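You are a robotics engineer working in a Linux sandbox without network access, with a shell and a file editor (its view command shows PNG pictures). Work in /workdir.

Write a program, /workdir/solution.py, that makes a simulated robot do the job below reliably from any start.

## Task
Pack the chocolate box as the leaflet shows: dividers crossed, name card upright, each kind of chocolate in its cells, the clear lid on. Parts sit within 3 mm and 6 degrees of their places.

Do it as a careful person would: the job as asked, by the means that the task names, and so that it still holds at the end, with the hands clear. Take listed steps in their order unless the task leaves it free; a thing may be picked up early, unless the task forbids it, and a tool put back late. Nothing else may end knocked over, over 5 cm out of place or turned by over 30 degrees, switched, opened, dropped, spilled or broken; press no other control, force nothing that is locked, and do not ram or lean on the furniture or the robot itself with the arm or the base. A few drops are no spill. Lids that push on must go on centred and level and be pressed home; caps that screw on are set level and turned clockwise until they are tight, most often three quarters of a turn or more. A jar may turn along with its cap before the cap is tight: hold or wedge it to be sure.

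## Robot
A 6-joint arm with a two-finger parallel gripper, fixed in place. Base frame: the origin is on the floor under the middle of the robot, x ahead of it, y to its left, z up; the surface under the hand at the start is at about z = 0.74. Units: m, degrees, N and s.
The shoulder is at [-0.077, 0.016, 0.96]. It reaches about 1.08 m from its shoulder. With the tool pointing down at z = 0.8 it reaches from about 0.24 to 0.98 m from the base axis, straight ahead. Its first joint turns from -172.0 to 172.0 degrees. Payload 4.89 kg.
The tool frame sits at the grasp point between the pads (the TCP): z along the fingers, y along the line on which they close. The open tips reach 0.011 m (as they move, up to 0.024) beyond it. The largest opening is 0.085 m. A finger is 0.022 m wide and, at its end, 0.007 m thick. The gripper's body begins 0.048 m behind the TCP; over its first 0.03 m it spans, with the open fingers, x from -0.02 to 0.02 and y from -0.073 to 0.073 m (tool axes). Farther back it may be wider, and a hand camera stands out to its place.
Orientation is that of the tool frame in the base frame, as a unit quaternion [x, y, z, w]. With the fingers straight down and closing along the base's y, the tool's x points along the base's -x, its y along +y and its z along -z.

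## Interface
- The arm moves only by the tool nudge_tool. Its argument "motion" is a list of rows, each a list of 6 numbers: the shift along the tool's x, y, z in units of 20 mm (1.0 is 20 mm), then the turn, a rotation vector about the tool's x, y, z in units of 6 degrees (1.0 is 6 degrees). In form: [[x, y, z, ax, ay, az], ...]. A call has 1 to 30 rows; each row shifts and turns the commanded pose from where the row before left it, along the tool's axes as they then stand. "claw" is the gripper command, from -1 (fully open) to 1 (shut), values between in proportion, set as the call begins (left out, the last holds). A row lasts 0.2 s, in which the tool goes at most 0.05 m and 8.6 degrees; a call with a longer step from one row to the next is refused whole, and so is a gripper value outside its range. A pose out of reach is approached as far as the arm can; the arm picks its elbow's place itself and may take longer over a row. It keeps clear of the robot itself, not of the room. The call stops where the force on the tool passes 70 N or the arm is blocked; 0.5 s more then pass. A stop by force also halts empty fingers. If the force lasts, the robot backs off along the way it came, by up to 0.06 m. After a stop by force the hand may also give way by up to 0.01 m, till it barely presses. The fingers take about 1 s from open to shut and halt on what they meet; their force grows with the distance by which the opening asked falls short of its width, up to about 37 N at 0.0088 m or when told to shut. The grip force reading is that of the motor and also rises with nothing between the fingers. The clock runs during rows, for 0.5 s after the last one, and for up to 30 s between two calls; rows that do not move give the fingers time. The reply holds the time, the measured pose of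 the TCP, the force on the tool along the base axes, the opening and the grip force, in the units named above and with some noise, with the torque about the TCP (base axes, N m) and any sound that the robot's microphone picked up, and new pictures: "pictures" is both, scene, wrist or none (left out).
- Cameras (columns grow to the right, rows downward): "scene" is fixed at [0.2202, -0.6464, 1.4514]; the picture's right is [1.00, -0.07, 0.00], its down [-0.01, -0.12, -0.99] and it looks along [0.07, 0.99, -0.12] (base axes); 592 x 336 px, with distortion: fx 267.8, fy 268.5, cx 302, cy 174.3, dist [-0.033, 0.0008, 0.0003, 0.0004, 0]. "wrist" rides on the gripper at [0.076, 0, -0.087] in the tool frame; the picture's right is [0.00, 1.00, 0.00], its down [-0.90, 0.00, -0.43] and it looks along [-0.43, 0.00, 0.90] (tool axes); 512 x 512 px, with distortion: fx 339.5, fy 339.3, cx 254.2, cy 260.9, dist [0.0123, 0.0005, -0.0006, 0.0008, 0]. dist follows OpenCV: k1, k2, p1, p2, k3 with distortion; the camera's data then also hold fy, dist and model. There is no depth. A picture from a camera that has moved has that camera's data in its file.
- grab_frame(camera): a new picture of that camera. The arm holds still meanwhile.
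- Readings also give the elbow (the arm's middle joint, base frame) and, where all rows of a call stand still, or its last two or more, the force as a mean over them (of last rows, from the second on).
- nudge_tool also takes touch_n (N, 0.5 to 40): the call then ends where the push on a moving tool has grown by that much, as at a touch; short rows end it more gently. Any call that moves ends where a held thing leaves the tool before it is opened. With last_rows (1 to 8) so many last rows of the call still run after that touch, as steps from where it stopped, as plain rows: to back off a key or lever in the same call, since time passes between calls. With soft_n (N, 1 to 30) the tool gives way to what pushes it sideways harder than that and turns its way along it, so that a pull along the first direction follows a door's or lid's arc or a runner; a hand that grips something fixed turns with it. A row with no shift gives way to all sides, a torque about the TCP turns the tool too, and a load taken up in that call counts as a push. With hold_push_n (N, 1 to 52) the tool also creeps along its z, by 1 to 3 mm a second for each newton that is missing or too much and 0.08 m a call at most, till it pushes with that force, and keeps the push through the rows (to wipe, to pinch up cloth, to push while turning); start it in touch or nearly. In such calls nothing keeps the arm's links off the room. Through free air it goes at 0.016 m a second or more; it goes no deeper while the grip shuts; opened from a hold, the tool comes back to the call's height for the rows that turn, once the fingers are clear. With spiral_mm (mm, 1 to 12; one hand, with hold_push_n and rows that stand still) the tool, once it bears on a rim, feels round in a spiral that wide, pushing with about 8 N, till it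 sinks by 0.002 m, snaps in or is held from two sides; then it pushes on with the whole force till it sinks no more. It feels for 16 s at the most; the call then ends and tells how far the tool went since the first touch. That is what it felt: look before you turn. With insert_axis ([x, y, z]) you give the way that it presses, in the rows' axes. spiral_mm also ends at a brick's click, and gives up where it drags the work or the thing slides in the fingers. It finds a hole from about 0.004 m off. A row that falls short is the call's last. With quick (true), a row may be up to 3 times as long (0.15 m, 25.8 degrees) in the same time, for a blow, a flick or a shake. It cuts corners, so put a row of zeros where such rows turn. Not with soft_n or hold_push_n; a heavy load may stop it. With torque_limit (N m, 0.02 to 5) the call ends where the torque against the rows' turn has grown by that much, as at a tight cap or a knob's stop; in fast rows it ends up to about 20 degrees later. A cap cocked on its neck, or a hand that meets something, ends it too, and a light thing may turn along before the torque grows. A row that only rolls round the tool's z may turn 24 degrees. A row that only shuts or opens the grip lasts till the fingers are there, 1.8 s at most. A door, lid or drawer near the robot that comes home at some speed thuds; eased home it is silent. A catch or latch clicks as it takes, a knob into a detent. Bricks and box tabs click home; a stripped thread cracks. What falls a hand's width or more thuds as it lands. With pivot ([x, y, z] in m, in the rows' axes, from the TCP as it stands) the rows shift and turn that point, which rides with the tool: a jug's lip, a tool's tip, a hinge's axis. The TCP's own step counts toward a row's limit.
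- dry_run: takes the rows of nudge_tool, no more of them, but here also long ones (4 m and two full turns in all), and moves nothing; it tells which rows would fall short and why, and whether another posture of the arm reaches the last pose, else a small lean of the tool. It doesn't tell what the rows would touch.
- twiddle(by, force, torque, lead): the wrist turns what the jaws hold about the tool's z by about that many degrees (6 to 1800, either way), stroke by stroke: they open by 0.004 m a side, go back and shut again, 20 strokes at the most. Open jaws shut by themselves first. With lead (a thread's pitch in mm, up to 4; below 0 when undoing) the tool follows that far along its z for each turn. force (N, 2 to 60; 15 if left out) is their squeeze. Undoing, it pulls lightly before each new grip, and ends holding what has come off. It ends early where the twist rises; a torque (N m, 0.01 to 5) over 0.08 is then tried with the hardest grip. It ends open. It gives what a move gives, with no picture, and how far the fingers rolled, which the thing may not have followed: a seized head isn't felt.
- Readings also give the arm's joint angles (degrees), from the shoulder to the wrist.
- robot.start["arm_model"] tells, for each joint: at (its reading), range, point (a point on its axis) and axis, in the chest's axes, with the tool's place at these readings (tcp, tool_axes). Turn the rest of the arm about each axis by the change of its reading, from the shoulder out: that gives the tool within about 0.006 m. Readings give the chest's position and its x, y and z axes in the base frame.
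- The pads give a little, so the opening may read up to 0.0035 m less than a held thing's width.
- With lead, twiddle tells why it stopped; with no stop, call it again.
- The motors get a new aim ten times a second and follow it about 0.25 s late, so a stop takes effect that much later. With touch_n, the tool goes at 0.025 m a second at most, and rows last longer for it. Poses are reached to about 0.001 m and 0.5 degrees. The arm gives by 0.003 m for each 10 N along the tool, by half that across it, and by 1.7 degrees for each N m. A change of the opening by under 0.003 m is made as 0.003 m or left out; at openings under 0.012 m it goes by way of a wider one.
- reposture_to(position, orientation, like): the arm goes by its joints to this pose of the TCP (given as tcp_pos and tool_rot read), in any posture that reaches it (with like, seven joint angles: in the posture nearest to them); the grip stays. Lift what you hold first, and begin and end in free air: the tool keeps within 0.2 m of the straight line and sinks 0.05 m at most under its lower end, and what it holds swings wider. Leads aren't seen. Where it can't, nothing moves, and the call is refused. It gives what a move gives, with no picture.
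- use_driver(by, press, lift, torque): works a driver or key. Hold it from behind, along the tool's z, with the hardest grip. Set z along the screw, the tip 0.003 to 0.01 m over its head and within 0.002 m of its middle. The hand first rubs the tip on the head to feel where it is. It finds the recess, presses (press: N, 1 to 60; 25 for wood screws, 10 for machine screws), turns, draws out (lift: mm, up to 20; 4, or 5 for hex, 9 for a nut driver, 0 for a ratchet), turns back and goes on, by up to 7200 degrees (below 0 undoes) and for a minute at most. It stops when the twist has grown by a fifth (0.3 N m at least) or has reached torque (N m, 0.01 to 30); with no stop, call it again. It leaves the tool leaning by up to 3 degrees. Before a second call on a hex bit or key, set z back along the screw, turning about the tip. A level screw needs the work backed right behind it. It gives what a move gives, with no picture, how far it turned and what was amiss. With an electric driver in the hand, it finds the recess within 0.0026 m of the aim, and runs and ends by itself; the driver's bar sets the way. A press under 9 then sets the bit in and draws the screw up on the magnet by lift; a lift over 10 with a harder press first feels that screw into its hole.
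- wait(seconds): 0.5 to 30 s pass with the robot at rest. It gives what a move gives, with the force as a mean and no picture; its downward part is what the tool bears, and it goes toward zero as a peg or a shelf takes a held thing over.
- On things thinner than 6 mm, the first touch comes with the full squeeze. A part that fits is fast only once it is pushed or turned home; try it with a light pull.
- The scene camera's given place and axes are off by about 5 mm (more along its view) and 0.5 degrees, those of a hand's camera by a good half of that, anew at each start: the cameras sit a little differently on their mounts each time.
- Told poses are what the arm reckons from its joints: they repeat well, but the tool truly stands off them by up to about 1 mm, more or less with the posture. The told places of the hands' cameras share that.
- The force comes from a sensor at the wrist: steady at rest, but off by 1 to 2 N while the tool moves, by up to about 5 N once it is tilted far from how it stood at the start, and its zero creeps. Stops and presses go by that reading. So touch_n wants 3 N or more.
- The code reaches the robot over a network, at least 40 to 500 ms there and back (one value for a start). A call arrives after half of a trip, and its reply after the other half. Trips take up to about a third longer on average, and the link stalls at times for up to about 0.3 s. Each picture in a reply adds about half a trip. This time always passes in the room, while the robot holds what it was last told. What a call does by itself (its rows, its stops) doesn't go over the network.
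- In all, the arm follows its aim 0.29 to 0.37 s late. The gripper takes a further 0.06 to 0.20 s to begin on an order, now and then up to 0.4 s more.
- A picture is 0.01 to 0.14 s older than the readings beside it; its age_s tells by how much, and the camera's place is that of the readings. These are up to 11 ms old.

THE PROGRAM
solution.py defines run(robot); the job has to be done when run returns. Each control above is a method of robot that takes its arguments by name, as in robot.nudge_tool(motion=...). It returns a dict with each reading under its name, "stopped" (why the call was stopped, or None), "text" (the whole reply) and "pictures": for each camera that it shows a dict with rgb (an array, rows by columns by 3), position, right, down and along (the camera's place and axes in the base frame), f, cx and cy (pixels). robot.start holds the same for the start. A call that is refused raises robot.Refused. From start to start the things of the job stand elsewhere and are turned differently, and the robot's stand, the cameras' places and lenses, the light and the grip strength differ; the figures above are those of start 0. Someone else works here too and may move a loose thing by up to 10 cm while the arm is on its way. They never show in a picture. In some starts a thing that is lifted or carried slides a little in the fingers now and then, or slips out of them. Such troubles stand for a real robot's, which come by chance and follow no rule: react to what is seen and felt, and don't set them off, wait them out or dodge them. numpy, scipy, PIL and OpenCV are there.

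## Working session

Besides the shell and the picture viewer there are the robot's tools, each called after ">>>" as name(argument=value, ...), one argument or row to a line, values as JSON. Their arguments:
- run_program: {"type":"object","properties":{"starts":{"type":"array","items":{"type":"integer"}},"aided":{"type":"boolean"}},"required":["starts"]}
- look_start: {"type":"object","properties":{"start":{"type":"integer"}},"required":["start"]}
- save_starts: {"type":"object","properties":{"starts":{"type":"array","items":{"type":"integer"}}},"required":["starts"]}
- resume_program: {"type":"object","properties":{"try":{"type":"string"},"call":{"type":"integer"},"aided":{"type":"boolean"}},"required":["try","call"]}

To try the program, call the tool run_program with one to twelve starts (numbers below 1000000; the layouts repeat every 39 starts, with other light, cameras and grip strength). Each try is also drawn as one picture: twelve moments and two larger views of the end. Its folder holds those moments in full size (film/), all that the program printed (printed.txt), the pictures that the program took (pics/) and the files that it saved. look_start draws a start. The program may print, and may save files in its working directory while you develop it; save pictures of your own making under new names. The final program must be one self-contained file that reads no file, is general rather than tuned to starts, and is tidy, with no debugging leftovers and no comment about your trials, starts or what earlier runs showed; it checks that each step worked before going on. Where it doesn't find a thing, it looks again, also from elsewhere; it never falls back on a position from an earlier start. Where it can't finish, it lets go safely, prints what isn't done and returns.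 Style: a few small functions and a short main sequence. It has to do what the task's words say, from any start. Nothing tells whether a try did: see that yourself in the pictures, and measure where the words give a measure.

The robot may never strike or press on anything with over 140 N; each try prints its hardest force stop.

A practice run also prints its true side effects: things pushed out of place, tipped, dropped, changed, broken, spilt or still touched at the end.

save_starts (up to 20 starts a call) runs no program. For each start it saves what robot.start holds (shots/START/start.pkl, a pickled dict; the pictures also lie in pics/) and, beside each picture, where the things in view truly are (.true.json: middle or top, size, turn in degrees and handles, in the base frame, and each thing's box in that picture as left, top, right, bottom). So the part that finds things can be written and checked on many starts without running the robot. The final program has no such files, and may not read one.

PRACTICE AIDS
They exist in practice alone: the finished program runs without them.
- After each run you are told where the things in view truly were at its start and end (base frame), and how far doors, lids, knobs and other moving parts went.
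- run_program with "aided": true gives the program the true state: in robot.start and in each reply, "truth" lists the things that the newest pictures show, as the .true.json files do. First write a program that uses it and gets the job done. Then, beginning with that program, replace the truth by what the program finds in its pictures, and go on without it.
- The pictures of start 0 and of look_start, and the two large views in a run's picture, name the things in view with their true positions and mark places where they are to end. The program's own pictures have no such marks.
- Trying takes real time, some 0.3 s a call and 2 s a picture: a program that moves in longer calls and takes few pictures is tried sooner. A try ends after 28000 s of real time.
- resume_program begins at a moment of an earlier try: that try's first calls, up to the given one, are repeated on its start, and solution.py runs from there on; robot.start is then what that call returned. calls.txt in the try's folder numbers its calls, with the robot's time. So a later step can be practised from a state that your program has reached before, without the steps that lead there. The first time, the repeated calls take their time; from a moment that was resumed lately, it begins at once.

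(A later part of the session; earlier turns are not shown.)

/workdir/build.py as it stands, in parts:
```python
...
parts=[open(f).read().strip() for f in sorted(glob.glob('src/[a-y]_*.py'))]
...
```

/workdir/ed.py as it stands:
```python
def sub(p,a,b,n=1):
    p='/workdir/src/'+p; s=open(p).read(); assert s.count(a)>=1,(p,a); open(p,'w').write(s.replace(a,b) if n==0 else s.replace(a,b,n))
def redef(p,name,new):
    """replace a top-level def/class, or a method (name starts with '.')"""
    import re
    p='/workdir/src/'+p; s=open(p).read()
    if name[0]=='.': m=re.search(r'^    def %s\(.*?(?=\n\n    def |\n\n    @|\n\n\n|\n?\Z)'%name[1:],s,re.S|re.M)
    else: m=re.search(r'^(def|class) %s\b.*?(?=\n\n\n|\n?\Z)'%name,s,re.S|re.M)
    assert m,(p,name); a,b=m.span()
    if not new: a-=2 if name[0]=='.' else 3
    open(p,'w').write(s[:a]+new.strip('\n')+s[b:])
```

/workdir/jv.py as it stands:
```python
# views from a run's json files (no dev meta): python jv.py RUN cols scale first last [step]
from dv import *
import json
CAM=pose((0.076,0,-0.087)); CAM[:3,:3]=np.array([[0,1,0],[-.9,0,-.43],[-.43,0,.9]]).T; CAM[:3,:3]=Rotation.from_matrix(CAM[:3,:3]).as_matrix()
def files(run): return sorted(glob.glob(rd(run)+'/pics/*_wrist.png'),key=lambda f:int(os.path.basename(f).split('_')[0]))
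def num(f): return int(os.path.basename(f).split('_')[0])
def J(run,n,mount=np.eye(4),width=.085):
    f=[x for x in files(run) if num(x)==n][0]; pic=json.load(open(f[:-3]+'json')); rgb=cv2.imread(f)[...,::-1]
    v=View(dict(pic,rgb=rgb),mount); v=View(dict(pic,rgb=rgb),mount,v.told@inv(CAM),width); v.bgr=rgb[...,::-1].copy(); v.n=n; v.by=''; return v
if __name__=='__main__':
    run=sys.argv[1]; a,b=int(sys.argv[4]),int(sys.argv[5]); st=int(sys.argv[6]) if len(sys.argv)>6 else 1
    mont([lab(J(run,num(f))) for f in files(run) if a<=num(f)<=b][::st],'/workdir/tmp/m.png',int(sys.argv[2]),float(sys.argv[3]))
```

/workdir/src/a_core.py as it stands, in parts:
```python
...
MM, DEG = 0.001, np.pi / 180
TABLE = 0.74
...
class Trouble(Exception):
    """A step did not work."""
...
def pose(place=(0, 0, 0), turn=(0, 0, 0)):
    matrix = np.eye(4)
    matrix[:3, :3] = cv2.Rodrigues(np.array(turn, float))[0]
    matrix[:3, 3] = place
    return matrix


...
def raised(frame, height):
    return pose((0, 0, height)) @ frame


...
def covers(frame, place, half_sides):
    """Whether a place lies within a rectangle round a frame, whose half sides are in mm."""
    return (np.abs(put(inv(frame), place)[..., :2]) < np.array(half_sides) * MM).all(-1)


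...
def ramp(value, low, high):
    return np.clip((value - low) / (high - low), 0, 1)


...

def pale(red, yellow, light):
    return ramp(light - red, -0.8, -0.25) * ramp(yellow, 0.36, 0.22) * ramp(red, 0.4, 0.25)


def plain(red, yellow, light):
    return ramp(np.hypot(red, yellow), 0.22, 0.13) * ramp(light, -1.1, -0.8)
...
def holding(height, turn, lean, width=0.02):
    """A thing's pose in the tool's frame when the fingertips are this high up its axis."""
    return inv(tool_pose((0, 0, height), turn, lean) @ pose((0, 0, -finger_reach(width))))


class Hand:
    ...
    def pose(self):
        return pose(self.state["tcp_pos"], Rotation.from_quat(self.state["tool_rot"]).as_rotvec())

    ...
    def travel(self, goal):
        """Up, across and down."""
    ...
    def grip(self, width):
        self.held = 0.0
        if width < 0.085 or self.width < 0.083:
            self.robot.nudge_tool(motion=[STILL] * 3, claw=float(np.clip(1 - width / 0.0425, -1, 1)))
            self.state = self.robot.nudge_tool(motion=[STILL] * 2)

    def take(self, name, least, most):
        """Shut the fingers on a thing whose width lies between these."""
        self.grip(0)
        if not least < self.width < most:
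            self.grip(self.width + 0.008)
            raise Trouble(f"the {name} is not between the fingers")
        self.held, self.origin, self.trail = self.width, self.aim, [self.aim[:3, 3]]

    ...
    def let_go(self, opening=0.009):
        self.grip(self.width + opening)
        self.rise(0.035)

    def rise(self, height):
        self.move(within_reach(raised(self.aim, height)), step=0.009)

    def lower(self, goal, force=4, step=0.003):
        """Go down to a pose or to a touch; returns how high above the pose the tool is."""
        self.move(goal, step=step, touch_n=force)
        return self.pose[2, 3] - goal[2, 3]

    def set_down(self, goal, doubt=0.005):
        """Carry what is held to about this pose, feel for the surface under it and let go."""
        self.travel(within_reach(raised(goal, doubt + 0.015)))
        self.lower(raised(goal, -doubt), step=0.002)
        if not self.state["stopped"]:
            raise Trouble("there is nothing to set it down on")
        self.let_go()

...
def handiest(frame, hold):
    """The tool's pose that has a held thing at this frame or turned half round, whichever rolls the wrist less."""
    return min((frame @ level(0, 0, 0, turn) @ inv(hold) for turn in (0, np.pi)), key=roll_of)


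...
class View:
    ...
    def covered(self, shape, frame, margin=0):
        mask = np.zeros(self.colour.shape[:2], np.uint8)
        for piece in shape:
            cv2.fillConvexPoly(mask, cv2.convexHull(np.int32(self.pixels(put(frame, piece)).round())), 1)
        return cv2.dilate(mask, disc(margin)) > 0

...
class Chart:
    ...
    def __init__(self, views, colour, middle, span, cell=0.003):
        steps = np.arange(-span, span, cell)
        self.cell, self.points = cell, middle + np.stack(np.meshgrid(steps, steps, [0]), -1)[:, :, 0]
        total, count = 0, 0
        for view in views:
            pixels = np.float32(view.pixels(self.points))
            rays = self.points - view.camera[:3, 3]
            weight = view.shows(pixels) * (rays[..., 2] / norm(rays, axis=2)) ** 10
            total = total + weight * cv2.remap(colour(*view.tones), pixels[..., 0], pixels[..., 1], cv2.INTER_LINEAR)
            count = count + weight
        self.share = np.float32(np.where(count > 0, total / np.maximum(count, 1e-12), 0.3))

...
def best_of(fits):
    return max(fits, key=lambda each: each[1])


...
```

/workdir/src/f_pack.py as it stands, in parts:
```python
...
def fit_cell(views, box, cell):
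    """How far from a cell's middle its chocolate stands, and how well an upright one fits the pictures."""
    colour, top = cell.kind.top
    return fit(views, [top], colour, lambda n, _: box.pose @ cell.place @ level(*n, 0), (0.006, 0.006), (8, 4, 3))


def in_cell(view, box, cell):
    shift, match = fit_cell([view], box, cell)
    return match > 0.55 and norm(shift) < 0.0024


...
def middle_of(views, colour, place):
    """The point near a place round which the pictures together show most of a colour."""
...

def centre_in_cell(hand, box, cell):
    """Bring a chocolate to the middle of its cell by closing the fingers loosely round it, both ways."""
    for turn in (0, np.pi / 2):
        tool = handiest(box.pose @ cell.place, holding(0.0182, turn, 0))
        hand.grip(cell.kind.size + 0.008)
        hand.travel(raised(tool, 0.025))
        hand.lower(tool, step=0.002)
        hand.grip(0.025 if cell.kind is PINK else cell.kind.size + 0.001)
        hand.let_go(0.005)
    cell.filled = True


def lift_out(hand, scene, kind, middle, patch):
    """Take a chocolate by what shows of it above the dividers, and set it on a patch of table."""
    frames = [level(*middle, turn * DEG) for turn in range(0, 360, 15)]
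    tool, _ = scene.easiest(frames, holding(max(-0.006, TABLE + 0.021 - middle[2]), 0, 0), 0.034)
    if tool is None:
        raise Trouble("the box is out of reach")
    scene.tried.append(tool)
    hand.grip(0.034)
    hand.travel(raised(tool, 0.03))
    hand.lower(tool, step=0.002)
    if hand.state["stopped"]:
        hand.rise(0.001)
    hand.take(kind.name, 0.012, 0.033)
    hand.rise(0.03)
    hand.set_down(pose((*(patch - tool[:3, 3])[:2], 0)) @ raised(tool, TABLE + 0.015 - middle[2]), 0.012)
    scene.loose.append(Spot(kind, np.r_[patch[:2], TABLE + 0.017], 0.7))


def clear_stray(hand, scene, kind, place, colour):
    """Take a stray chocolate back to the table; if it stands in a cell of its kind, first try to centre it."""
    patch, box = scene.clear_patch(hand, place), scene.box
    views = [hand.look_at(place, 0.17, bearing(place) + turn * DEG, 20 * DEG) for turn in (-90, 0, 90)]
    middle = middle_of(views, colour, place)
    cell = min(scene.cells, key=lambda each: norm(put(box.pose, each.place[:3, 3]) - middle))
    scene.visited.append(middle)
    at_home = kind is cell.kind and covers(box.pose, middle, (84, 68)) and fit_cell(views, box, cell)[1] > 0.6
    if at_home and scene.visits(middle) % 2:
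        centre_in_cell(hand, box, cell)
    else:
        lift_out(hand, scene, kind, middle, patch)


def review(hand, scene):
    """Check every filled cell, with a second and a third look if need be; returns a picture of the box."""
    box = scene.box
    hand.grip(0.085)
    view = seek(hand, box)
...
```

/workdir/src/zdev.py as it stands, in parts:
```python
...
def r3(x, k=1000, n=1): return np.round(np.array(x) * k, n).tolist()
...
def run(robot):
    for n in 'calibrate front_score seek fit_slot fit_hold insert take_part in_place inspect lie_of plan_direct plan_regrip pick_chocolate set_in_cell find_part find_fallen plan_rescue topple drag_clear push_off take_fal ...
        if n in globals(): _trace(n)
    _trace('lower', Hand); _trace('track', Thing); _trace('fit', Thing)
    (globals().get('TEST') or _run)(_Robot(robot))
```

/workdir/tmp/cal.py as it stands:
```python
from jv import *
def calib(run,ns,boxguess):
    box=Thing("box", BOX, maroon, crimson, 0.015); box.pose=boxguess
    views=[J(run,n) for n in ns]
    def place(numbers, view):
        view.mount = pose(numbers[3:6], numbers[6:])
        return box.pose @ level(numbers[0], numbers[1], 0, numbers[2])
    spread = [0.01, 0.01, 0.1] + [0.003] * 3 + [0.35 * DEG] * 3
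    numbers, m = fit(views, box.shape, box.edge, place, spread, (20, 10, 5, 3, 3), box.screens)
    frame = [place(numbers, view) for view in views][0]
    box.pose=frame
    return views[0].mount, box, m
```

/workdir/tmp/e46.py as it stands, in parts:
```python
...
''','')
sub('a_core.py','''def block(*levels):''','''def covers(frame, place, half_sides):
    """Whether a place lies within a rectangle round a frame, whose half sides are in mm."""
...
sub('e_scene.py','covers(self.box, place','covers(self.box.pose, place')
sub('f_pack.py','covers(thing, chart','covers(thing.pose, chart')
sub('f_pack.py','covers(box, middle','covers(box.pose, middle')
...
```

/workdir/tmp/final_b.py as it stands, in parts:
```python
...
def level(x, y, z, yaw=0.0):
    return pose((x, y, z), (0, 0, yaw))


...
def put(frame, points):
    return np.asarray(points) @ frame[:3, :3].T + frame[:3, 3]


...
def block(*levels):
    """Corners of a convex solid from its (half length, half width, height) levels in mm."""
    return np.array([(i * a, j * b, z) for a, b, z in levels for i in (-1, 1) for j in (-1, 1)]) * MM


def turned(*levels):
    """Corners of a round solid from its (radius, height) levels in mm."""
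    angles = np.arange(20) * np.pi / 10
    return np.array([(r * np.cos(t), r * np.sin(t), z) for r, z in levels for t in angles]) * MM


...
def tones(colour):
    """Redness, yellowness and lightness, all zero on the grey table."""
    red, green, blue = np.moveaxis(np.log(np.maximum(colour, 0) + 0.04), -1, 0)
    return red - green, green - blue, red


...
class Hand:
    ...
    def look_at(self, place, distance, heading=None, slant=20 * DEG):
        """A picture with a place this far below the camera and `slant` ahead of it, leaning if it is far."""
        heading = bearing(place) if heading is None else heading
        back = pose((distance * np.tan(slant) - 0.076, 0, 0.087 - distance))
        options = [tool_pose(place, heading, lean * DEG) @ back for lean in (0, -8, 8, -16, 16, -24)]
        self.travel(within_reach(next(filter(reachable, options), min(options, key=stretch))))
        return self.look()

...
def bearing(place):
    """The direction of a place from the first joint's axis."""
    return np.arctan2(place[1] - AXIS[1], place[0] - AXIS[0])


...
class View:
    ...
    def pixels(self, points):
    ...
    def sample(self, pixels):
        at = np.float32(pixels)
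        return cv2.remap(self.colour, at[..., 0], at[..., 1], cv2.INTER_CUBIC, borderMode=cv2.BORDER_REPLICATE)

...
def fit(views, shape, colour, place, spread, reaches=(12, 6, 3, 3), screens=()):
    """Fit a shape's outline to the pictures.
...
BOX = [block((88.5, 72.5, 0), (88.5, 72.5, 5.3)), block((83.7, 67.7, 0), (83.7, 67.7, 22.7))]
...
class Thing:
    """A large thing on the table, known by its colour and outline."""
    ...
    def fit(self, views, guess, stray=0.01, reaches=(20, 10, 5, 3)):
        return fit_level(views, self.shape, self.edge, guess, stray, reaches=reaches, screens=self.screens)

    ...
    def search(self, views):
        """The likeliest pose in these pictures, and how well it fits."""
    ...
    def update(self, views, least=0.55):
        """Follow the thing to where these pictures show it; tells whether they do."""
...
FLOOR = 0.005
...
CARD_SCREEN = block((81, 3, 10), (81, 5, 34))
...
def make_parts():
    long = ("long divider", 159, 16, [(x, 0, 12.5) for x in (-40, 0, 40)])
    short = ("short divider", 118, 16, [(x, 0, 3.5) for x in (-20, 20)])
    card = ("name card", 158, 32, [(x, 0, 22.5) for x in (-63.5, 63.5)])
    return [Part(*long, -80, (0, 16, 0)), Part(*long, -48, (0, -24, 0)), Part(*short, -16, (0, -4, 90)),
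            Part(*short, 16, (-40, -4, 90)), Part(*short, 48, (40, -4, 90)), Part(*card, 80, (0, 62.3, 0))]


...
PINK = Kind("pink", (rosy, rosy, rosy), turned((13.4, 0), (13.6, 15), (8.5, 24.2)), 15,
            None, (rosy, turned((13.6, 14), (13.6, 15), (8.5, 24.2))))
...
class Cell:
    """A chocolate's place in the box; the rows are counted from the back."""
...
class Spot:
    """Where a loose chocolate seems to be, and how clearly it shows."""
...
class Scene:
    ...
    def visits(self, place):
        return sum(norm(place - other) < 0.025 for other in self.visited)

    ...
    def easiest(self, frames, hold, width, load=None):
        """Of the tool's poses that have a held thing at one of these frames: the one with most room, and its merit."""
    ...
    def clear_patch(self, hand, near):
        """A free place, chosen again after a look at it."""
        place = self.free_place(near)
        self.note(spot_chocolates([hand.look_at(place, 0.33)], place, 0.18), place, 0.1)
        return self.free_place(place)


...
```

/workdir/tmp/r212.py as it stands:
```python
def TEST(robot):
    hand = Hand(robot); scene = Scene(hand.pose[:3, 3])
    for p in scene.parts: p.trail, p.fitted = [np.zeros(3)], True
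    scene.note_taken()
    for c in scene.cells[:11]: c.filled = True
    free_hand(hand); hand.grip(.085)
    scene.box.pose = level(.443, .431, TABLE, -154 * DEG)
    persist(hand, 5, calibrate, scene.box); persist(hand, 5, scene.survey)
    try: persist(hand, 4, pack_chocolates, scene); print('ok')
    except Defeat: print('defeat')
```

```bash
cd /workdir && export PYTHONPATH=$PYTHONPATH:.:tmp && cat > tmp/t_pale.py <<'EOF'
from jv import *
cells=[Cell(r,c) for r in range(3) for c in range(4)]
for run in sorted(glob.glob('runs/033_*')+glob.glob('runs/040_*')):
    fs=files(run); 
    for f in fs[::-1][3:14]:
        v=J(run,num(f)); box=Thing("box", BOX, maroon, crimson, 0.015)
        fr,m=box.search([v])
        if m>.6: break
    else: print(run,'none'); continue
    out=[]
    for way in (fr,fr@level(0,0,0,np.pi)):
        o=[]
        for k in (1,10):
            pts=put(way@cells[k].place,turned((10.5,20.7)))
            t=np.array(tones(v.sample(v.pixels(pts)[None])))[:,0]
            o.append(np.median(t,1))
        out.append(o)
    o=max(out,key=lambda o:o[0][2]+o[1][2])
    ring=put(fr,block((110,95,0))); tt=np.array(tones(v.sample(v.pixels(ring)[None])))[:,0]
    print(run[5:],num(f),np.round(o,2).tolist(),'table yellow',np.round(tt[1],2))
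EOF
python tmp/t_pale.py
```

```text
033_start200 564 [[0.09000000357627869, 0.1599999964237213, 0.4000000059604645], [0.07000000029802322, 0.14000000059604645, 0.5699999928474426]] table yellow [-0.01 -0.01  0.01 -0.  ]
033_start201 693 [[0.09000000357627869, 0.14000000059604645, 0.30000001192092896], [0.07000000029802322, 0.12999999523162842, 0.4399999976158142]] table yellow [-0.01  0.   -0.02  0.01]
033_start202 546 [[0.09000000357627869, 0.15000000596046448, 0.2199999988079071], [0.07000000029802322, 0.12999999523162842, 0.4300000071525574]] table yellow [-0.01 -0.01  0.01  0.01]
033_start203 554 [[0.10000000149011612, 0.15000000596046448, 0.28999999165534973], [0.07999999821186066, 0.14000000059604645, 0.5600000023841858]] table yellow [-0.01 -0.02  0.   -0.01]
033_start204 1000 [[0.23999999463558197, 0.6200000047683716, -0.4699999988079071], [0.75, 0.009999999776482582, -0.6000000238418579]] table yellow [-0.02 -0.02 -0.06 -0.  ]
033_start205 1065 [[0.09000000357627869, 0.12999999523162842, 0.6100000143051147], [0.5600000023841858, -0.05999999865889549, -0.5400000214576721]] table yellow [-0.  0.  0. -0.]
033_start206 543 [[0.14000000059604645, 0.12999999523162842, 0.25999999046325684], [0.07999999821186066, 0.11999999731779099, 0.5899999737739563]] table yellow [-0.01 -0.02 -0.01 -0.02]
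033_start207 692 [[0.07999999821186066, 0.11999999731779099, 0.4300000071525574], [0.09000000357627869, 0.14000000059604645, 0.5699999928474426]] table yellow [-0.02 -0.01 -0.   -0.02]
033_start208 541 [[0.07000000029802322, 0.14000000059604645, 0.4000000059604645], [0.07000000029802322, 0.12999999523162842, 0.5299999713897705]] table yellow [-0.   -0.02 -0.02 -0.01]
033_start209 544 [[0.09000000357627869, 0.1599999964237213, 0.46000000834465027], [0.07000000029802322, 0.1599999964237213, 0.5799999833106995]] table yellow [ 0.03  0.01  0.01 -0.03]
033_start210 563 [[0.09000000357627869, 0.14000000059604645, 0.4399999976158142], [0.07000000029802322, 0.12999999523162842, 0.550000011920929]] table yellow [-0.   -0.02  0.    0.04]
033_start211 516 [[0.09000000357627869, 0.14000000059604645, 0.4099999964237213], [0.07999999821186066, 0.14000000059604645, 0.5199999809265137]] table yellow [-0.01 -0.01  0.    0.02]
040_start212 1242 [[0.07000000029802322, 0.12999999523162842, 0.4099999964237213], [0.18000000715255737, 0.12999999523162842, 0.07000000029802322]] table yellow [ 0.02 -0.   -0.   -0.01]
040_start213 524 [[0.09000000357627869, 0.14000000059604645, 0.33000001311302185], [0.07999999821186066, 0.14000000059604645, 0.5099999904632568]] table yellow [-0.01 -0.    0.01 -0.01]
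040_start214 607 [[0.03999999910593033, 0.10000000149011612, 0.4699999988079071], [0.05000000074505806, 0.10000000149011612, 0.4699999988079071]] table yellow [-0.01 -0.02 -0.02  0.  ]
040_start215 647 [[0.10999999940395355, 0.1599999964237213, 0.25999999046325684], [0.3700000047683716, 0.12999999523162842, 0.07000000029802322]] table yellow [-0.   -0.01 -0.01 -0.02]
040_start216 597 [[0.10000000149011612, 0.15000000596046448, 0.4300000071525574], [0.07000000029802322, 0.14000000059604645, 0.5299999713897705]] table yellow [ 0.   -0.02 -0.02 -0.  ]
040_start217 537 [[0.05000000074505806, 0.14000000059604645, 0.5299999713897705], [0.05000000074505806, 0.14000000059604645, 0.5299999713897705]] table yellow [-0.01 -0.01 -0.01  0.  ]
040_start218 563 [[0.09000000357627869, 0.14000000059604645, 0.4300000071525574], [0.07999999821186066, 0.14000000059604645, 0.5199999809265137]] table yellow [-0.01  0.01 -0.02  0.01]
040_start219 592 [[0.2199999988079071, 0.15000000596046448, -0.0], [0.07999999821186066, 0.10999999940395355, 0.6499999761581421]] table yellow [-0.03 -0.03 -0.01 -0.01]
040_start220 527 [[0.09000000357627869, 0.15000000596046448, 0.46000000834465027], [0.07999999821186066, 0.12999999523162842, 0.5600000023841858]] table yellow [ 0.02  0.01  0.01 -0.02]
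040_start221 595 [[0.07000000029802322, 0.1599999964237213, 0.3700000047683716], [0.05999999865889549, 0.14000000059604645, 0.5299999713897705]] table yellow [ 0.01 -0.    0.02 -0.  ]
040_start222 559 [[0.07999999821186066, 0.14000000059604645, 0.5], [0.07000000029802322, 0.12999999523162842, 0.5400000214576721]] table yellow [-0.01 -0.01  0.03  0.02]
040_start244 685 [[0.07999999821186066, 0.12999999523162842, 0.4099999964237213], [0.05000000074505806, 0.10999999940395355, 0.5699999928474426]] table yellow [-0.   -0.02  0.   -0.01]
```

```bash
cd /workdir && export PYTHONPATH=$PYTHONPATH:.:tmp && cat > tmp/e48.py <<'EOF'
from ed import *
redef('a_core.py','pale','''
def pale(red, yellow, light):
    tinted = np.maximum(ramp(yellow, 0.03, 0.09), ramp(light, 0.3, 0.45))
    return tinted * ramp(light - red, -0.8, -0.25) * ramp(yellow, 0.36, 0.22) * ramp(red, 0.4, 0.25)
''')
sub('a_core.py','''    def set_down(self, goal, doubt=0.005):''','''    def skim(self, goal):
        """Go down to a pose, or to just above what the open fingers meet on the way."""
        self.lower(goal, step=0.002)
        if self.state["stopped"]:
            self.rise(0.0006)

    def set_down(self, goal, doubt=0.005):''')
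redef('f_pack.py','centre_in_cell','''
def centre_in_cell(hand, box, cell):
    """Bring a chocolate to the middle of its cell by closing the fingers loosely round it, both ways."""
    for turn in (0, np.pi / 2):
        tool = handiest(box.pose @ cell.place, holding(0.0125, turn, 0))
        hand.grip(cell.kind.size + 0.008)
        hand.travel(raised(tool, 0.03))
        hand.skim(tool)
        hand.grip(0.026 if cell.kind is PINK else cell.kind.size + 0.001)
        hand.let_go(0.005)
    cell.filled = True
''')
redef('f_pack.py','lift_out','''
def lift_out(hand, scene, kind, middle, patch):
    """Take a chocolate by what shows of it above the dividers, and set it on a patch of table."""
    frames = [level(*middle, turn * DEG) for turn in range(0, 360, 10)]
    within_walls = [each for each in frames if covers(scene.box.pose, put(each, block((11, 24, 0))), (80, 64)).all()]
    hold = holding(max(-0.006, TABLE + 0.02 - middle[2]), 0, 0)
    deep, merit = scene.easiest(within_walls, hold, 0.034)
    tool, _ = best_of([scene.easiest(frames, hold, 0.034), (deep, merit + 3)])
    if tool is None:
        raise Trouble("the box is out of reach")
    scene.tried.append(tool)
    hand.grip(0.034)
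    hand.travel(raised(tool, 0.03))
    hand.skim(tool)
    hand.take(kind.name, 0.012, 0.033)
    hand.rise(0.03)
    hand.set_down(pose((*(patch - tool[:3, 3])[:2], 0)) @ raised(tool, TABLE + 0.015 - middle[2]), 0.012)
    scene.loose.append(Spot(kind, np.r_[patch[:2], TABLE + 0.017], 0.7))
''')
sub('f_pack.py','''    middle = middle_of(views, colour, place)
''','''    for view in views:
        view.hidden |= view.covered(scene.parts[-1].shape, scene.parts[-1].rest)
    middle = middle_of(views, colour, place)
''')
EOF
cat > tmp/t212b.py <<'EOF'
from cal import *
run='040_start212'
mount,box,m=calib(run,(13,16,18,23),level(.442,.433,TABLE,-154*DEG))
card=make_parts()[-1]
box.screens=[put(card.place,CARD_SCREEN)]; box.update([J(run,684,mount)])
cells=[Cell(r,c) for r in range(3) for c in range(4)]
for n in (622,624,626,630,632,634,657,659,661,684):
    v=J(run,n,mount)
    print(n,[(r3(s),round(float(m),2)) for s,m in (fit_cell([v],box,cells[k]) for k in (1,10))])
for mask in (0,1):
  for ns in ((630,632,634),(688,690,692),(729,731,733)):
    vs=[J(run,n,mount) for n in ns]
    if mask:
        for v in vs: v.hidden|=v.covered(card.shape,box.pose@card.place)
    print(ns, [r3(put(inv(box.pose@cells[k].place),middle_of(vs,pale,put(box.pose@cells[k].place,(0,y,.019))))) for k,y in ((10,-.007),(1,0),(1,.007))])
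EOF
python tmp/t212b.py; python tmp/e48.py; echo; python tmp/t212b.py
```

```text
622 [([-0.5, 0.7], 0.69), ([-0.1, 2.4], 0.7)]
624 [([-0.6, 1.2], 0.69), ([-0.3, 2.8], 1.0)]
626 [([-0.8, 1.3], 0.77), ([-0.3, 2.8], 1.0)]
630 [([-0.8, 1.5], 0.67), ([-0.5, 2.9], 0.96)]
632 [([-0.8, 0.9], 0.67), ([-0.4, 2.3], 0.72)]
634 [([-0.0, 0.6], 0.98), ([-0.1, 2.4], 0.73)]
657 [([-0.6, 1.1], 0.69), ([-0.2, 2.6], 0.67)]
659 [([-0.8, 1.0], 0.71), ([-0.5, 2.5], 1.0)]
661 [([-0.8, 1.3], 0.76), ([-0.2, 2.6], 1.0)]
684 [([-0.8, 0.9], 0.69), ([-0.3, 0.1], 0.17)]
(630, 632, 634) [[-0.7, 1.7, 13.0], [-2.0, 2.7, 15.0], [3.2, 20.4, 41.0]]
(688, 690, 692) [[3.5, -20.4, 41.0], [-1.3, 0.7, 17.0], [8.6, 17.8, 39.0]]
(729, 731, 733) [[-3.4, -7.0, 15.0], [8.6, 10.8, 39.0], [10.7, 15.1, 39.0]]
(630, 632, 634) [[-0.7, 1.7, 13.0], [-3.4, 3.3, 11.0], [-2.6, 1.6, 13.0]]
(688, 690, 692) [[3.5, -20.4, 41.0], [-2.7, 1.3, 13.0], [-2.0, -0.4, 15.0]]
(729, 731, 733) [[-3.4, -7.0, 15.0], [-3.4, -0.0, 15.0], [-3.3, 0.3, 15.0]]

622 [([-0.5, 0.7], 0.69), ([-0.1, 2.4], 0.7)]
624 [([-0.6, 1.2], 0.69), ([-0.3, 2.8], 1.0)]
626 [([-0.8, 1.3], 0.77), ([-0.3, 2.8], 1.0)]
630 [([-0.8, 1.5], 0.67), ([-0.5, 2.9], 0.96)]
632 [([-0.8, 0.9], 0.67), ([-0.4, 2.3], 0.72)]
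634 [([-0.0, 0.6], 0.98), ([-0.1, 2.4], 0.73)]
657 [([-0.6, 1.1], 0.69), ([-0.2, 2.6], 0.67)]
659 [([-0.8, 1.0], 0.71), ([-0.5, 2.5], 1.0)]
661 [([-0.8, 1.3], 0.76), ([-0.2, 2.6], 1.0)]
684 [([-0.8, 0.9], 0.69), ([-0.3, 0.1], 0.17)]
(630, 632, 634) [[-0.7, 1.7, 13.0], [-2.0, 2.7, 15.0], [-1.3, 1.0, 17.0]]
(688, 690, 692) [[-1.3, -6.3, 19.0], [-1.3, 0.7, 17.0], [-0.6, -1.1, 21.0]]
(729, 731, 733) [[-3.4, -7.0, 15.0], [-2.7, 1.3, 15.0], [-2.6, 1.6, 15.0]]
(630, 632, 634) [[-0.7, 1.7, 13.0], [-3.4, 3.3, 11.0], [-2.6, 1.6, 13.0]]
(688, 690, 692) [[-1.3, -6.3, 19.0], [-2.7, 1.3, 13.0], [-2.0, -0.4, 15.0]]
(729, 731, 733) [[-3.4, -7.0, 15.0], [-3.4, -0.0, 15.0], [-3.3, 0.3, 15.0]]
```

```bash
cd /workdir && export PYTHONPATH=$PYTHONPATH:.:tmp && cat > tmp/e49.py <<'EOF'
from ed import *
redef('f_pack.py','fit_cell','''
def fit_upright(views, kind, frame):
    """How far from a pose in the box a chocolate stands, and how well an upright one fits the pictures."""
    colour, top = kind.top
    return fit(views, [top], colour, lambda n, _: frame @ level(*n, 0), (0.006, 0.006), (8, 4, 3))
''')
sub('f_pack.py','shift, match = fit_cell([view], box, cell)','shift, match = fit_upright([view], cell.kind, box.pose @ cell.place)')
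redef('f_pack.py','clear_stray','''
def clear_stray(hand, scene, kind, place, colour):
    """Take a stray chocolate back to the table; if it stands in a cell of its kind, first try to centre it."""
    patch, box, card = scene.clear_patch(hand, place), scene.box, scene.parts[-1]
    views = [hand.look_at(place, 0.17, bearing(place) + turn * DEG, 20 * DEG) for turn in (-90, 0, 90)]
    for view in views:
        view.hidden |= view.covered(card.shape, card.rest)
    middle, homes = middle_of(views, colour, place), []
    shift, match = fit_upright(views, kind, level(*middle[:2], TABLE + FLOOR))
    if match > 0.6 and covers(box.pose, middle, (84, 68)):
        middle = np.r_[middle[:2] + shift, TABLE + 0.02]
        homes = [cell for cell in scene.cells if cell.kind is kind and covers(box.pose @ cell.place, middle, (4, 4))]
    scene.visited.append(middle)
    if homes and scene.visits(middle) % 2:
        centre_in_cell(hand, box, homes[0])
    else:
        lift_out(hand, scene, kind, middle, patch)
''')
sub('zdev.py','fit_cell','fit_upright')
EOF
python tmp/e49.py; sed -i 's/p.trail, p.fitted = \[np.zeros(3)\], True/p.trail, p.fitted, p.rest = [np.zeros(3)], True, level(.443, .431, TABLE, -154 * DEG) @ p.place/' tmp/r212.py; python build.py tmp/r212.py
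```

```text
1836 lines
```

>>> resume_program(
  try="040_start212",
  call=625,
)

```text
start 212: the program ran to its end; ended at 1798 s after 228 calls; force stops 0; side effects: none; picture: runs/043_start212/film.png
truly, at the start (base frame, m): chocolate box middle [0.442, 0.433, 0.751], turned -154.0 degrees; long divider middle [0.278, 0.612, 0.756], turned -59.0 degrees; long divider middle [0.306, 0.628, 0.756], turned -59.0 degrees; short divider middle [0.333, 0.644, 0.756], turned -59.0 degrees; short divider middle [0.361, 0.661, 0.756], turned -59.0 degrees; short divider middle [0.388, 0.677, 0.756], turned -59.0 degrees; name card middle [0.416, 0.693, 0.764], turned -59.0 degrees; dark chocolate middle [0.766, 0.314, 0.764], turned -145.0 degrees; dark chocolate middle [0.7, 0.521, 0.754], turned -129.0 degrees; dark chocolate middle [0.797, 0.27, 0.758], turned -128.0 degrees; dark chocolate middle [0.752, 0.175, 0.754], turned -168.0 degrees; milk chocolate middle [0.933, 0.33, 0.751], turned -30.0 degrees; milk chocolate middle [0.847, 0.228, 0.751], turned -48.0 degrees; milk chocolate middle [0.848, 0.407, 0.751], turned -101.0 degrees; milk chocolate middle [0.568, 0.299, 0.751], turned -85.0 degrees; pink chocolate middle [0.655, 0.407, 0.762], turned 140.0 degrees
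truly, at the end (base frame, m): chocolate box middle [0.437, 0.439, 0.751], turned -154.0 degrees; long divider middle [0.444, 0.424, 0.753], turned -154.0 degrees; long divider middle [0.427, 0.46, 0.753], turned -154.0 degrees; short divider middle [0.435, 0.442, 0.753], turned -64.0 degrees; short divider middle [0.472, 0.459, 0.753], turned -64.0 degrees; short divider middle [0.399, 0.425, 0.753], turned -64.0 degrees; name card middle [0.464, 0.383, 0.761], turned -154.0 degrees; dark chocolate middle [0.364, 0.452, 0.759], turned -19.0 degrees; dark chocolate middle [0.418, 0.433, 0.759], turned -132.0 degrees; dark chocolate middle [0.508, 0.431, 0.759], turned 19.0 degrees; dark chocolate middle [0.453, 0.45, 0.759], turned -144.0 degrees; milk chocolate middle [0.437, 0.486, 0.756], turned 26.0 degrees; milk chocolate middle [0.491, 0.467, 0.756], turned 25.0 degrees; milk chocolate middle [0.383, 0.416, 0.756], turned -155.0 degrees; milk chocolate middle [0.436, 0.396, 0.756], turned 25.0 degrees; pink chocolate middle [0.472, 0.504, 0.757], turned -50.0 degrees
Trying again: it slipped out of the fingers
ok
```

>>> resume_program(
  try="040_start212",
  call=565,
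)

```text
start 212: the program ran to its end; ended at 1380 s after 90 calls; force stops 0; side effects: none; picture: runs/044_start212/film.png
truly, at the start (base frame, m): chocolate box middle [0.442, 0.433, 0.751], turned -154.0 degrees; long divider middle [0.278, 0.612, 0.756], turned -59.0 degrees; long divider middle [0.306, 0.628, 0.756], turned -59.0 degrees; short divider middle [0.333, 0.644, 0.756], turned -59.0 degrees; short divider middle [0.361, 0.661, 0.756], turned -59.0 degrees; short divider middle [0.388, 0.677, 0.756], turned -59.0 degrees; name card middle [0.416, 0.693, 0.764], turned -59.0 degrees; dark chocolate middle [0.766, 0.314, 0.764], turned -145.0 degrees; dark chocolate middle [0.7, 0.521, 0.754], turned -129.0 degrees; dark chocolate middle [0.797, 0.27, 0.758], turned -128.0 degrees; dark chocolate middle [0.752, 0.175, 0.754], turned -168.0 degrees; milk chocolate middle [0.933, 0.33, 0.751], turned -30.0 degrees; milk chocolate middle [0.847, 0.228, 0.751], turned -48.0 degrees; milk chocolate middle [0.848, 0.407, 0.751], turned -101.0 degrees; milk chocolate middle [0.568, 0.299, 0.751], turned -85.0 degrees; pink chocolate middle [0.655, 0.407, 0.762], turned 140.0 degrees
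truly, at the end (base frame, m): chocolate box middle [0.444, 0.432, 0.751], turned -154.0 degrees; long divider middle [0.451, 0.418, 0.753], turned -154.0 degrees; long divider middle [0.434, 0.454, 0.753], turned -154.0 degrees; short divider middle [0.443, 0.436, 0.753], turned -64.0 degrees; short divider middle [0.479, 0.453, 0.753], turned -64.0 degrees; short divider middle [0.406, 0.419, 0.753], turned -65.0 degrees; name card middle [0.471, 0.376, 0.761], turned -154.0 degrees; dark chocolate middle [0.461, 0.443, 0.759], turned -43.0 degrees; dark chocolate middle [0.425, 0.427, 0.759], turned -132.0 degrees; dark chocolate middle [0.514, 0.425, 0.759], turned 19.0 degrees; dark chocolate middle [0.371, 0.446, 0.759], turned -144.0 degrees; milk chocolate middle [0.443, 0.48, 0.756], turned 26.0 degrees; milk chocolate middle [0.497, 0.461, 0.756], turned 25.0 degrees; milk chocolate middle [0.39, 0.41, 0.756], turned -154.0 degrees; milk chocolate middle [0.443, 0.391, 0.756], turned 25.0 degrees; pink chocolate middle [0.406, 0.373, 0.757], turned -92.0 degrees
ok
```

```bash
cd /workdir && for r in 043 044; do n=$(grep -n "review" runs/${r}_start212/dev.txt | head -1 | cut -d: -f1); echo == $r; sed -n "$((n)),\$p" runs/${r}_start212/dev.txt | grep -E "middle_of|nudge|lower|TROUBLE|lift_out|centre_in|fit_upright.*white" | cut -c1-200 | head -24; done
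```

```text
== 043
 middle_of((., ., .), ., [0.4042, 0.4692, 0.764]) -> [0.4042, 0.4692, 0.758] [0.4s]
 fit_upright((., ., .), white chocolate, [404.2, 469.2, 745.0] yaw 0.00 tilt 0.0) -> ([0.0001, -0.001], 0.7885) [0.1s]
   #43 nudge_tool {'claw': 0.2} tcp [0.3928, 0.4772, 0.8477] F [0.4, -0.9, 0.7] w 0.0344 g 0.1 STOP None []
   #46 nudge_tool {'touch_n': 4} tcp [0.4048, 0.4679, 0.7855] F [0.2, -1.5, 3.7] w 0.0348 g 0.2 STOP None []
 lower(., [404.3, 468.2, 784.4] yaw -140.00 tilt 180.0) -> 0.0011 [0.0s]
   #47 nudge_tool {'claw': 1.0} tcp [0.4052, 0.4685, 0.7881] F [-0.4, -1.6, 9.3] w 0.024 g 21.4 STOP None []
   #49 nudge_tool {} tcp [0.4041, 0.4678, 0.8047] F [0.2, -0.6, 0.3] w 0.0 g 17.3 STOP stopped in row 3: the held thing left the tool; the commanded pose is now the measured one []
 lift_out TROUBLE it slipped out of the fingers
 clear_stray TROUBLE it slipped out of the fingers
   #51 nudge_tool {'claw': -1.0} tcp [0.4042, 0.4676, 0.855] F [0.6, -0.8, 0.0] w 0.0848 g 0.0 STOP None []
 fit_upright((.), white chocolate, [473.4, 413.6, 745.0] yaw -154.41 tilt 0.0) -> ([-0.001, 0.002], 0.6842) [0.0s]
 middle_of((., ., .), ., [0.3988, 0.4744, 0.764]) -> [0.3988, 0.4744, 0.76] [0.3s]
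 fit_upright((., ., .), white chocolate, [398.8, 474.4, 745.0] yaw 0.00 tilt 0.0) -> ([0.0, -0.0003], 0.7885) [0.0s]
   #67 nudge_tool {'claw': 0.2} tcp [0.3873, 0.482, 0.8468] F [0.6, -1.0, 0.3] w 0.0344 g 0.1 STOP None []
   #70 nudge_tool {'touch_n': 4} tcp [0.3988, 0.4731, 0.7847] F [0.3, -0.8, 0.4] w 0.0344 g 0.0 STOP None []
 lower(., [398.8, 474.1, 784.4] yaw -60.00 tilt 180.0) -> 0.0003 [0.0s]
   #71 nudge_tool {'claw': 1.0} tcp [0.3988, 0.4731, 0.785] F [0.2, -0.7, 1.1] w 0.026 g 21.9 STOP None []
   #75 nudge_tool {'touch_n': 4} tcp [0.509, 0.2506, 0.7801] F [0.7, -1.0, 0.5] w 0.026 g 22.5 STOP stopped in row 16: the force on the tool changed by as much as was asked; the commanded pose now lie
 lower(., [508.5, 251.0, 767.4] yaw -60.00 tilt 180.0) -> 0.0127 [0.0s]
   #76 nudge_tool {'claw': 0.176} tcp [0.509, 0.2506, 0.7801] F [0.5, -0.6, 0.1] w 0.0356 g 0.1 STOP None []
 lift_out(., ., white chocolate, [0.3988, 0.4741, 0.76], [0.5085, 0.251, 0.74]) -> None [0.1s]
   #79 nudge_tool {'claw': -1.0} tcp [0.5088, 0.2506, 0.8148] F [0.7, -0.8, 0.0] w 0.0852 g 0.1 STOP None []
 fit_upright((.), white chocolate, [473.2, 413.5, 745.0] yaw -154.43 tilt 0.0) -> ([-0.0009, 0.0021], 0.6923) [0.0s]
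 middle_of((., ., .), ., [0.4576, 0.4484, 0.764]) -> [0.4576, 0.4484, 0.76] [0.3s]
== 044
 middle_of((., ., .), ., [0.4073, 0.459, 0.764]) -> [0.4073, 0.4605, 0.758] [0.3s]
 fit_upright((., ., .), white chocolate, [407.3, 460.5, 745.0] yaw 0.00 tilt 0.0) -> ([0.0002, -0.001], 0.8462) [0.1s]
   #43 nudge_tool {'claw': 0.176} tcp [0.3963, 0.4682, 0.8472] F [0.3, -1.0, 0.2] w 0.0356 g 0.0 STOP None []
   #46 nudge_tool {'touch_n': 4} tcp [0.4064, 0.4623, 0.7856] F [0.1, -1.1, 1.4] w 0.0356 g 0.1 STOP stopped in row 16: the force on the tool changed by as much as was asked; the commanded pose now li
 lower(., [405.9, 461.7, 781.9] yaw -153.83 tilt 180.0) -> 0.0037 [0.0s]
   #48 nudge_tool {'claw': 0.341} tcp [0.4063, 0.4625, 0.7858] F [0.3, -0.8, 0.8] w 0.0276 g 0.1 STOP None []
   #50 nudge_tool {'claw': 0.233} tcp [0.4063, 0.4625, 0.7858] F [0.1, -1.1, 0.9] w 0.0324 g 0.1 STOP None []
   #53 nudge_tool {'claw': 0.176} tcp [0.4058, 0.462, 0.8212] F [0.2, -0.9, 0.2] w 0.0356 g 0.1 STOP None []
   #56 nudge_tool {'touch_n': 4} tcp [0.4064, 0.4616, 0.7836] F [0.4, -1.0, 1.0] w 0.0356 g 0.1 STOP stopped in row 15: the force on the tool changed by as much as was asked; the commanded pose now li
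 lower(., [405.9, 461.7, 781.9] yaw -63.83 tilt 180.0) -> 0.0017 [0.0s]
   #58 nudge_tool {'claw': 0.341} tcp [0.4062, 0.4615, 0.7843] F [-0.5, -1.3, 0.9] w 0.028 g 0.5 STOP None []
   #60 nudge_tool {'claw': 0.224} tcp [0.4064, 0.4615, 0.7843] F [0.5, -1.1, 0.6] w 0.0328 g 0.2 STOP None []
 centre_in_cell(., box [443.3, 431.0, 740.0] yaw -153.83 tilt 0.0, .) -> None [0.1s]
   #63 nudge_tool {'claw': -1.0} tcp [0.4064, 0.4619, 0.819] F [0.2, -0.8, 0.1] w 0.0852 g 0.0 STOP None []
 fit_upright((.), white chocolate, [478.2, 408.0, 745.0] yaw -154.11 tilt 0.0) -> ([-0.001, 0.001], 0.6923) [0.0s]
 fit_upright((.), white chocolate, [407.3, 462.5, 745.0] yaw -154.11 tilt 0.0) -> ([0.0, 0.0005], 0.6667) [0.0s]
   #71 nudge_tool {'claw': 0.205} tcp [0.7406, 0.179, 0.8189] F [0.3, -0.9, 0.8] w 0.0344 g 0.1 STOP None []
   #76 nudge_tool {'touch_n': 4} tcp [0.7521, 0.175, 0.7763] F [0.2, -0.6, 0.9] w 0.0344 g 0.0 STOP None []
 lower(., [752.0, 175.3, 777.1] yaw 180.00 tilt 180.0) -> -0.0008 [0.0s]
   #77 nudge_tool {'claw': 1.0} tcp [0.7521, 0.175, 0.7764] F [0.3, -0.7, 0.9] w 0.026 g 21.4 STOP None []
   #83 nudge_tool {'touch_n': 4} tcp [0.3709, 0.4457, 0.7879] F [0.3, -0.9, 0.6] w 0.026 g 22.0 STOP None []
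 lower(., [371.3, 445.5, 787.7] yaw -154.05 tilt 180.0) -> 0.0002 [0.0s]
   #84 nudge_tool {'claw': 0.271} tcp [0.3709, 0.4457, 0.7879] F [0.2, -0.8, 0.8] w 0.0308 g 0.1 STOP None []
   #87 nudge_tool {'claw': -1.0} tcp [0.3709, 0.4458, 0.8226] F [0.3, -0.9, 0.2] w 0.0852 g 0.1 STOP None []
```

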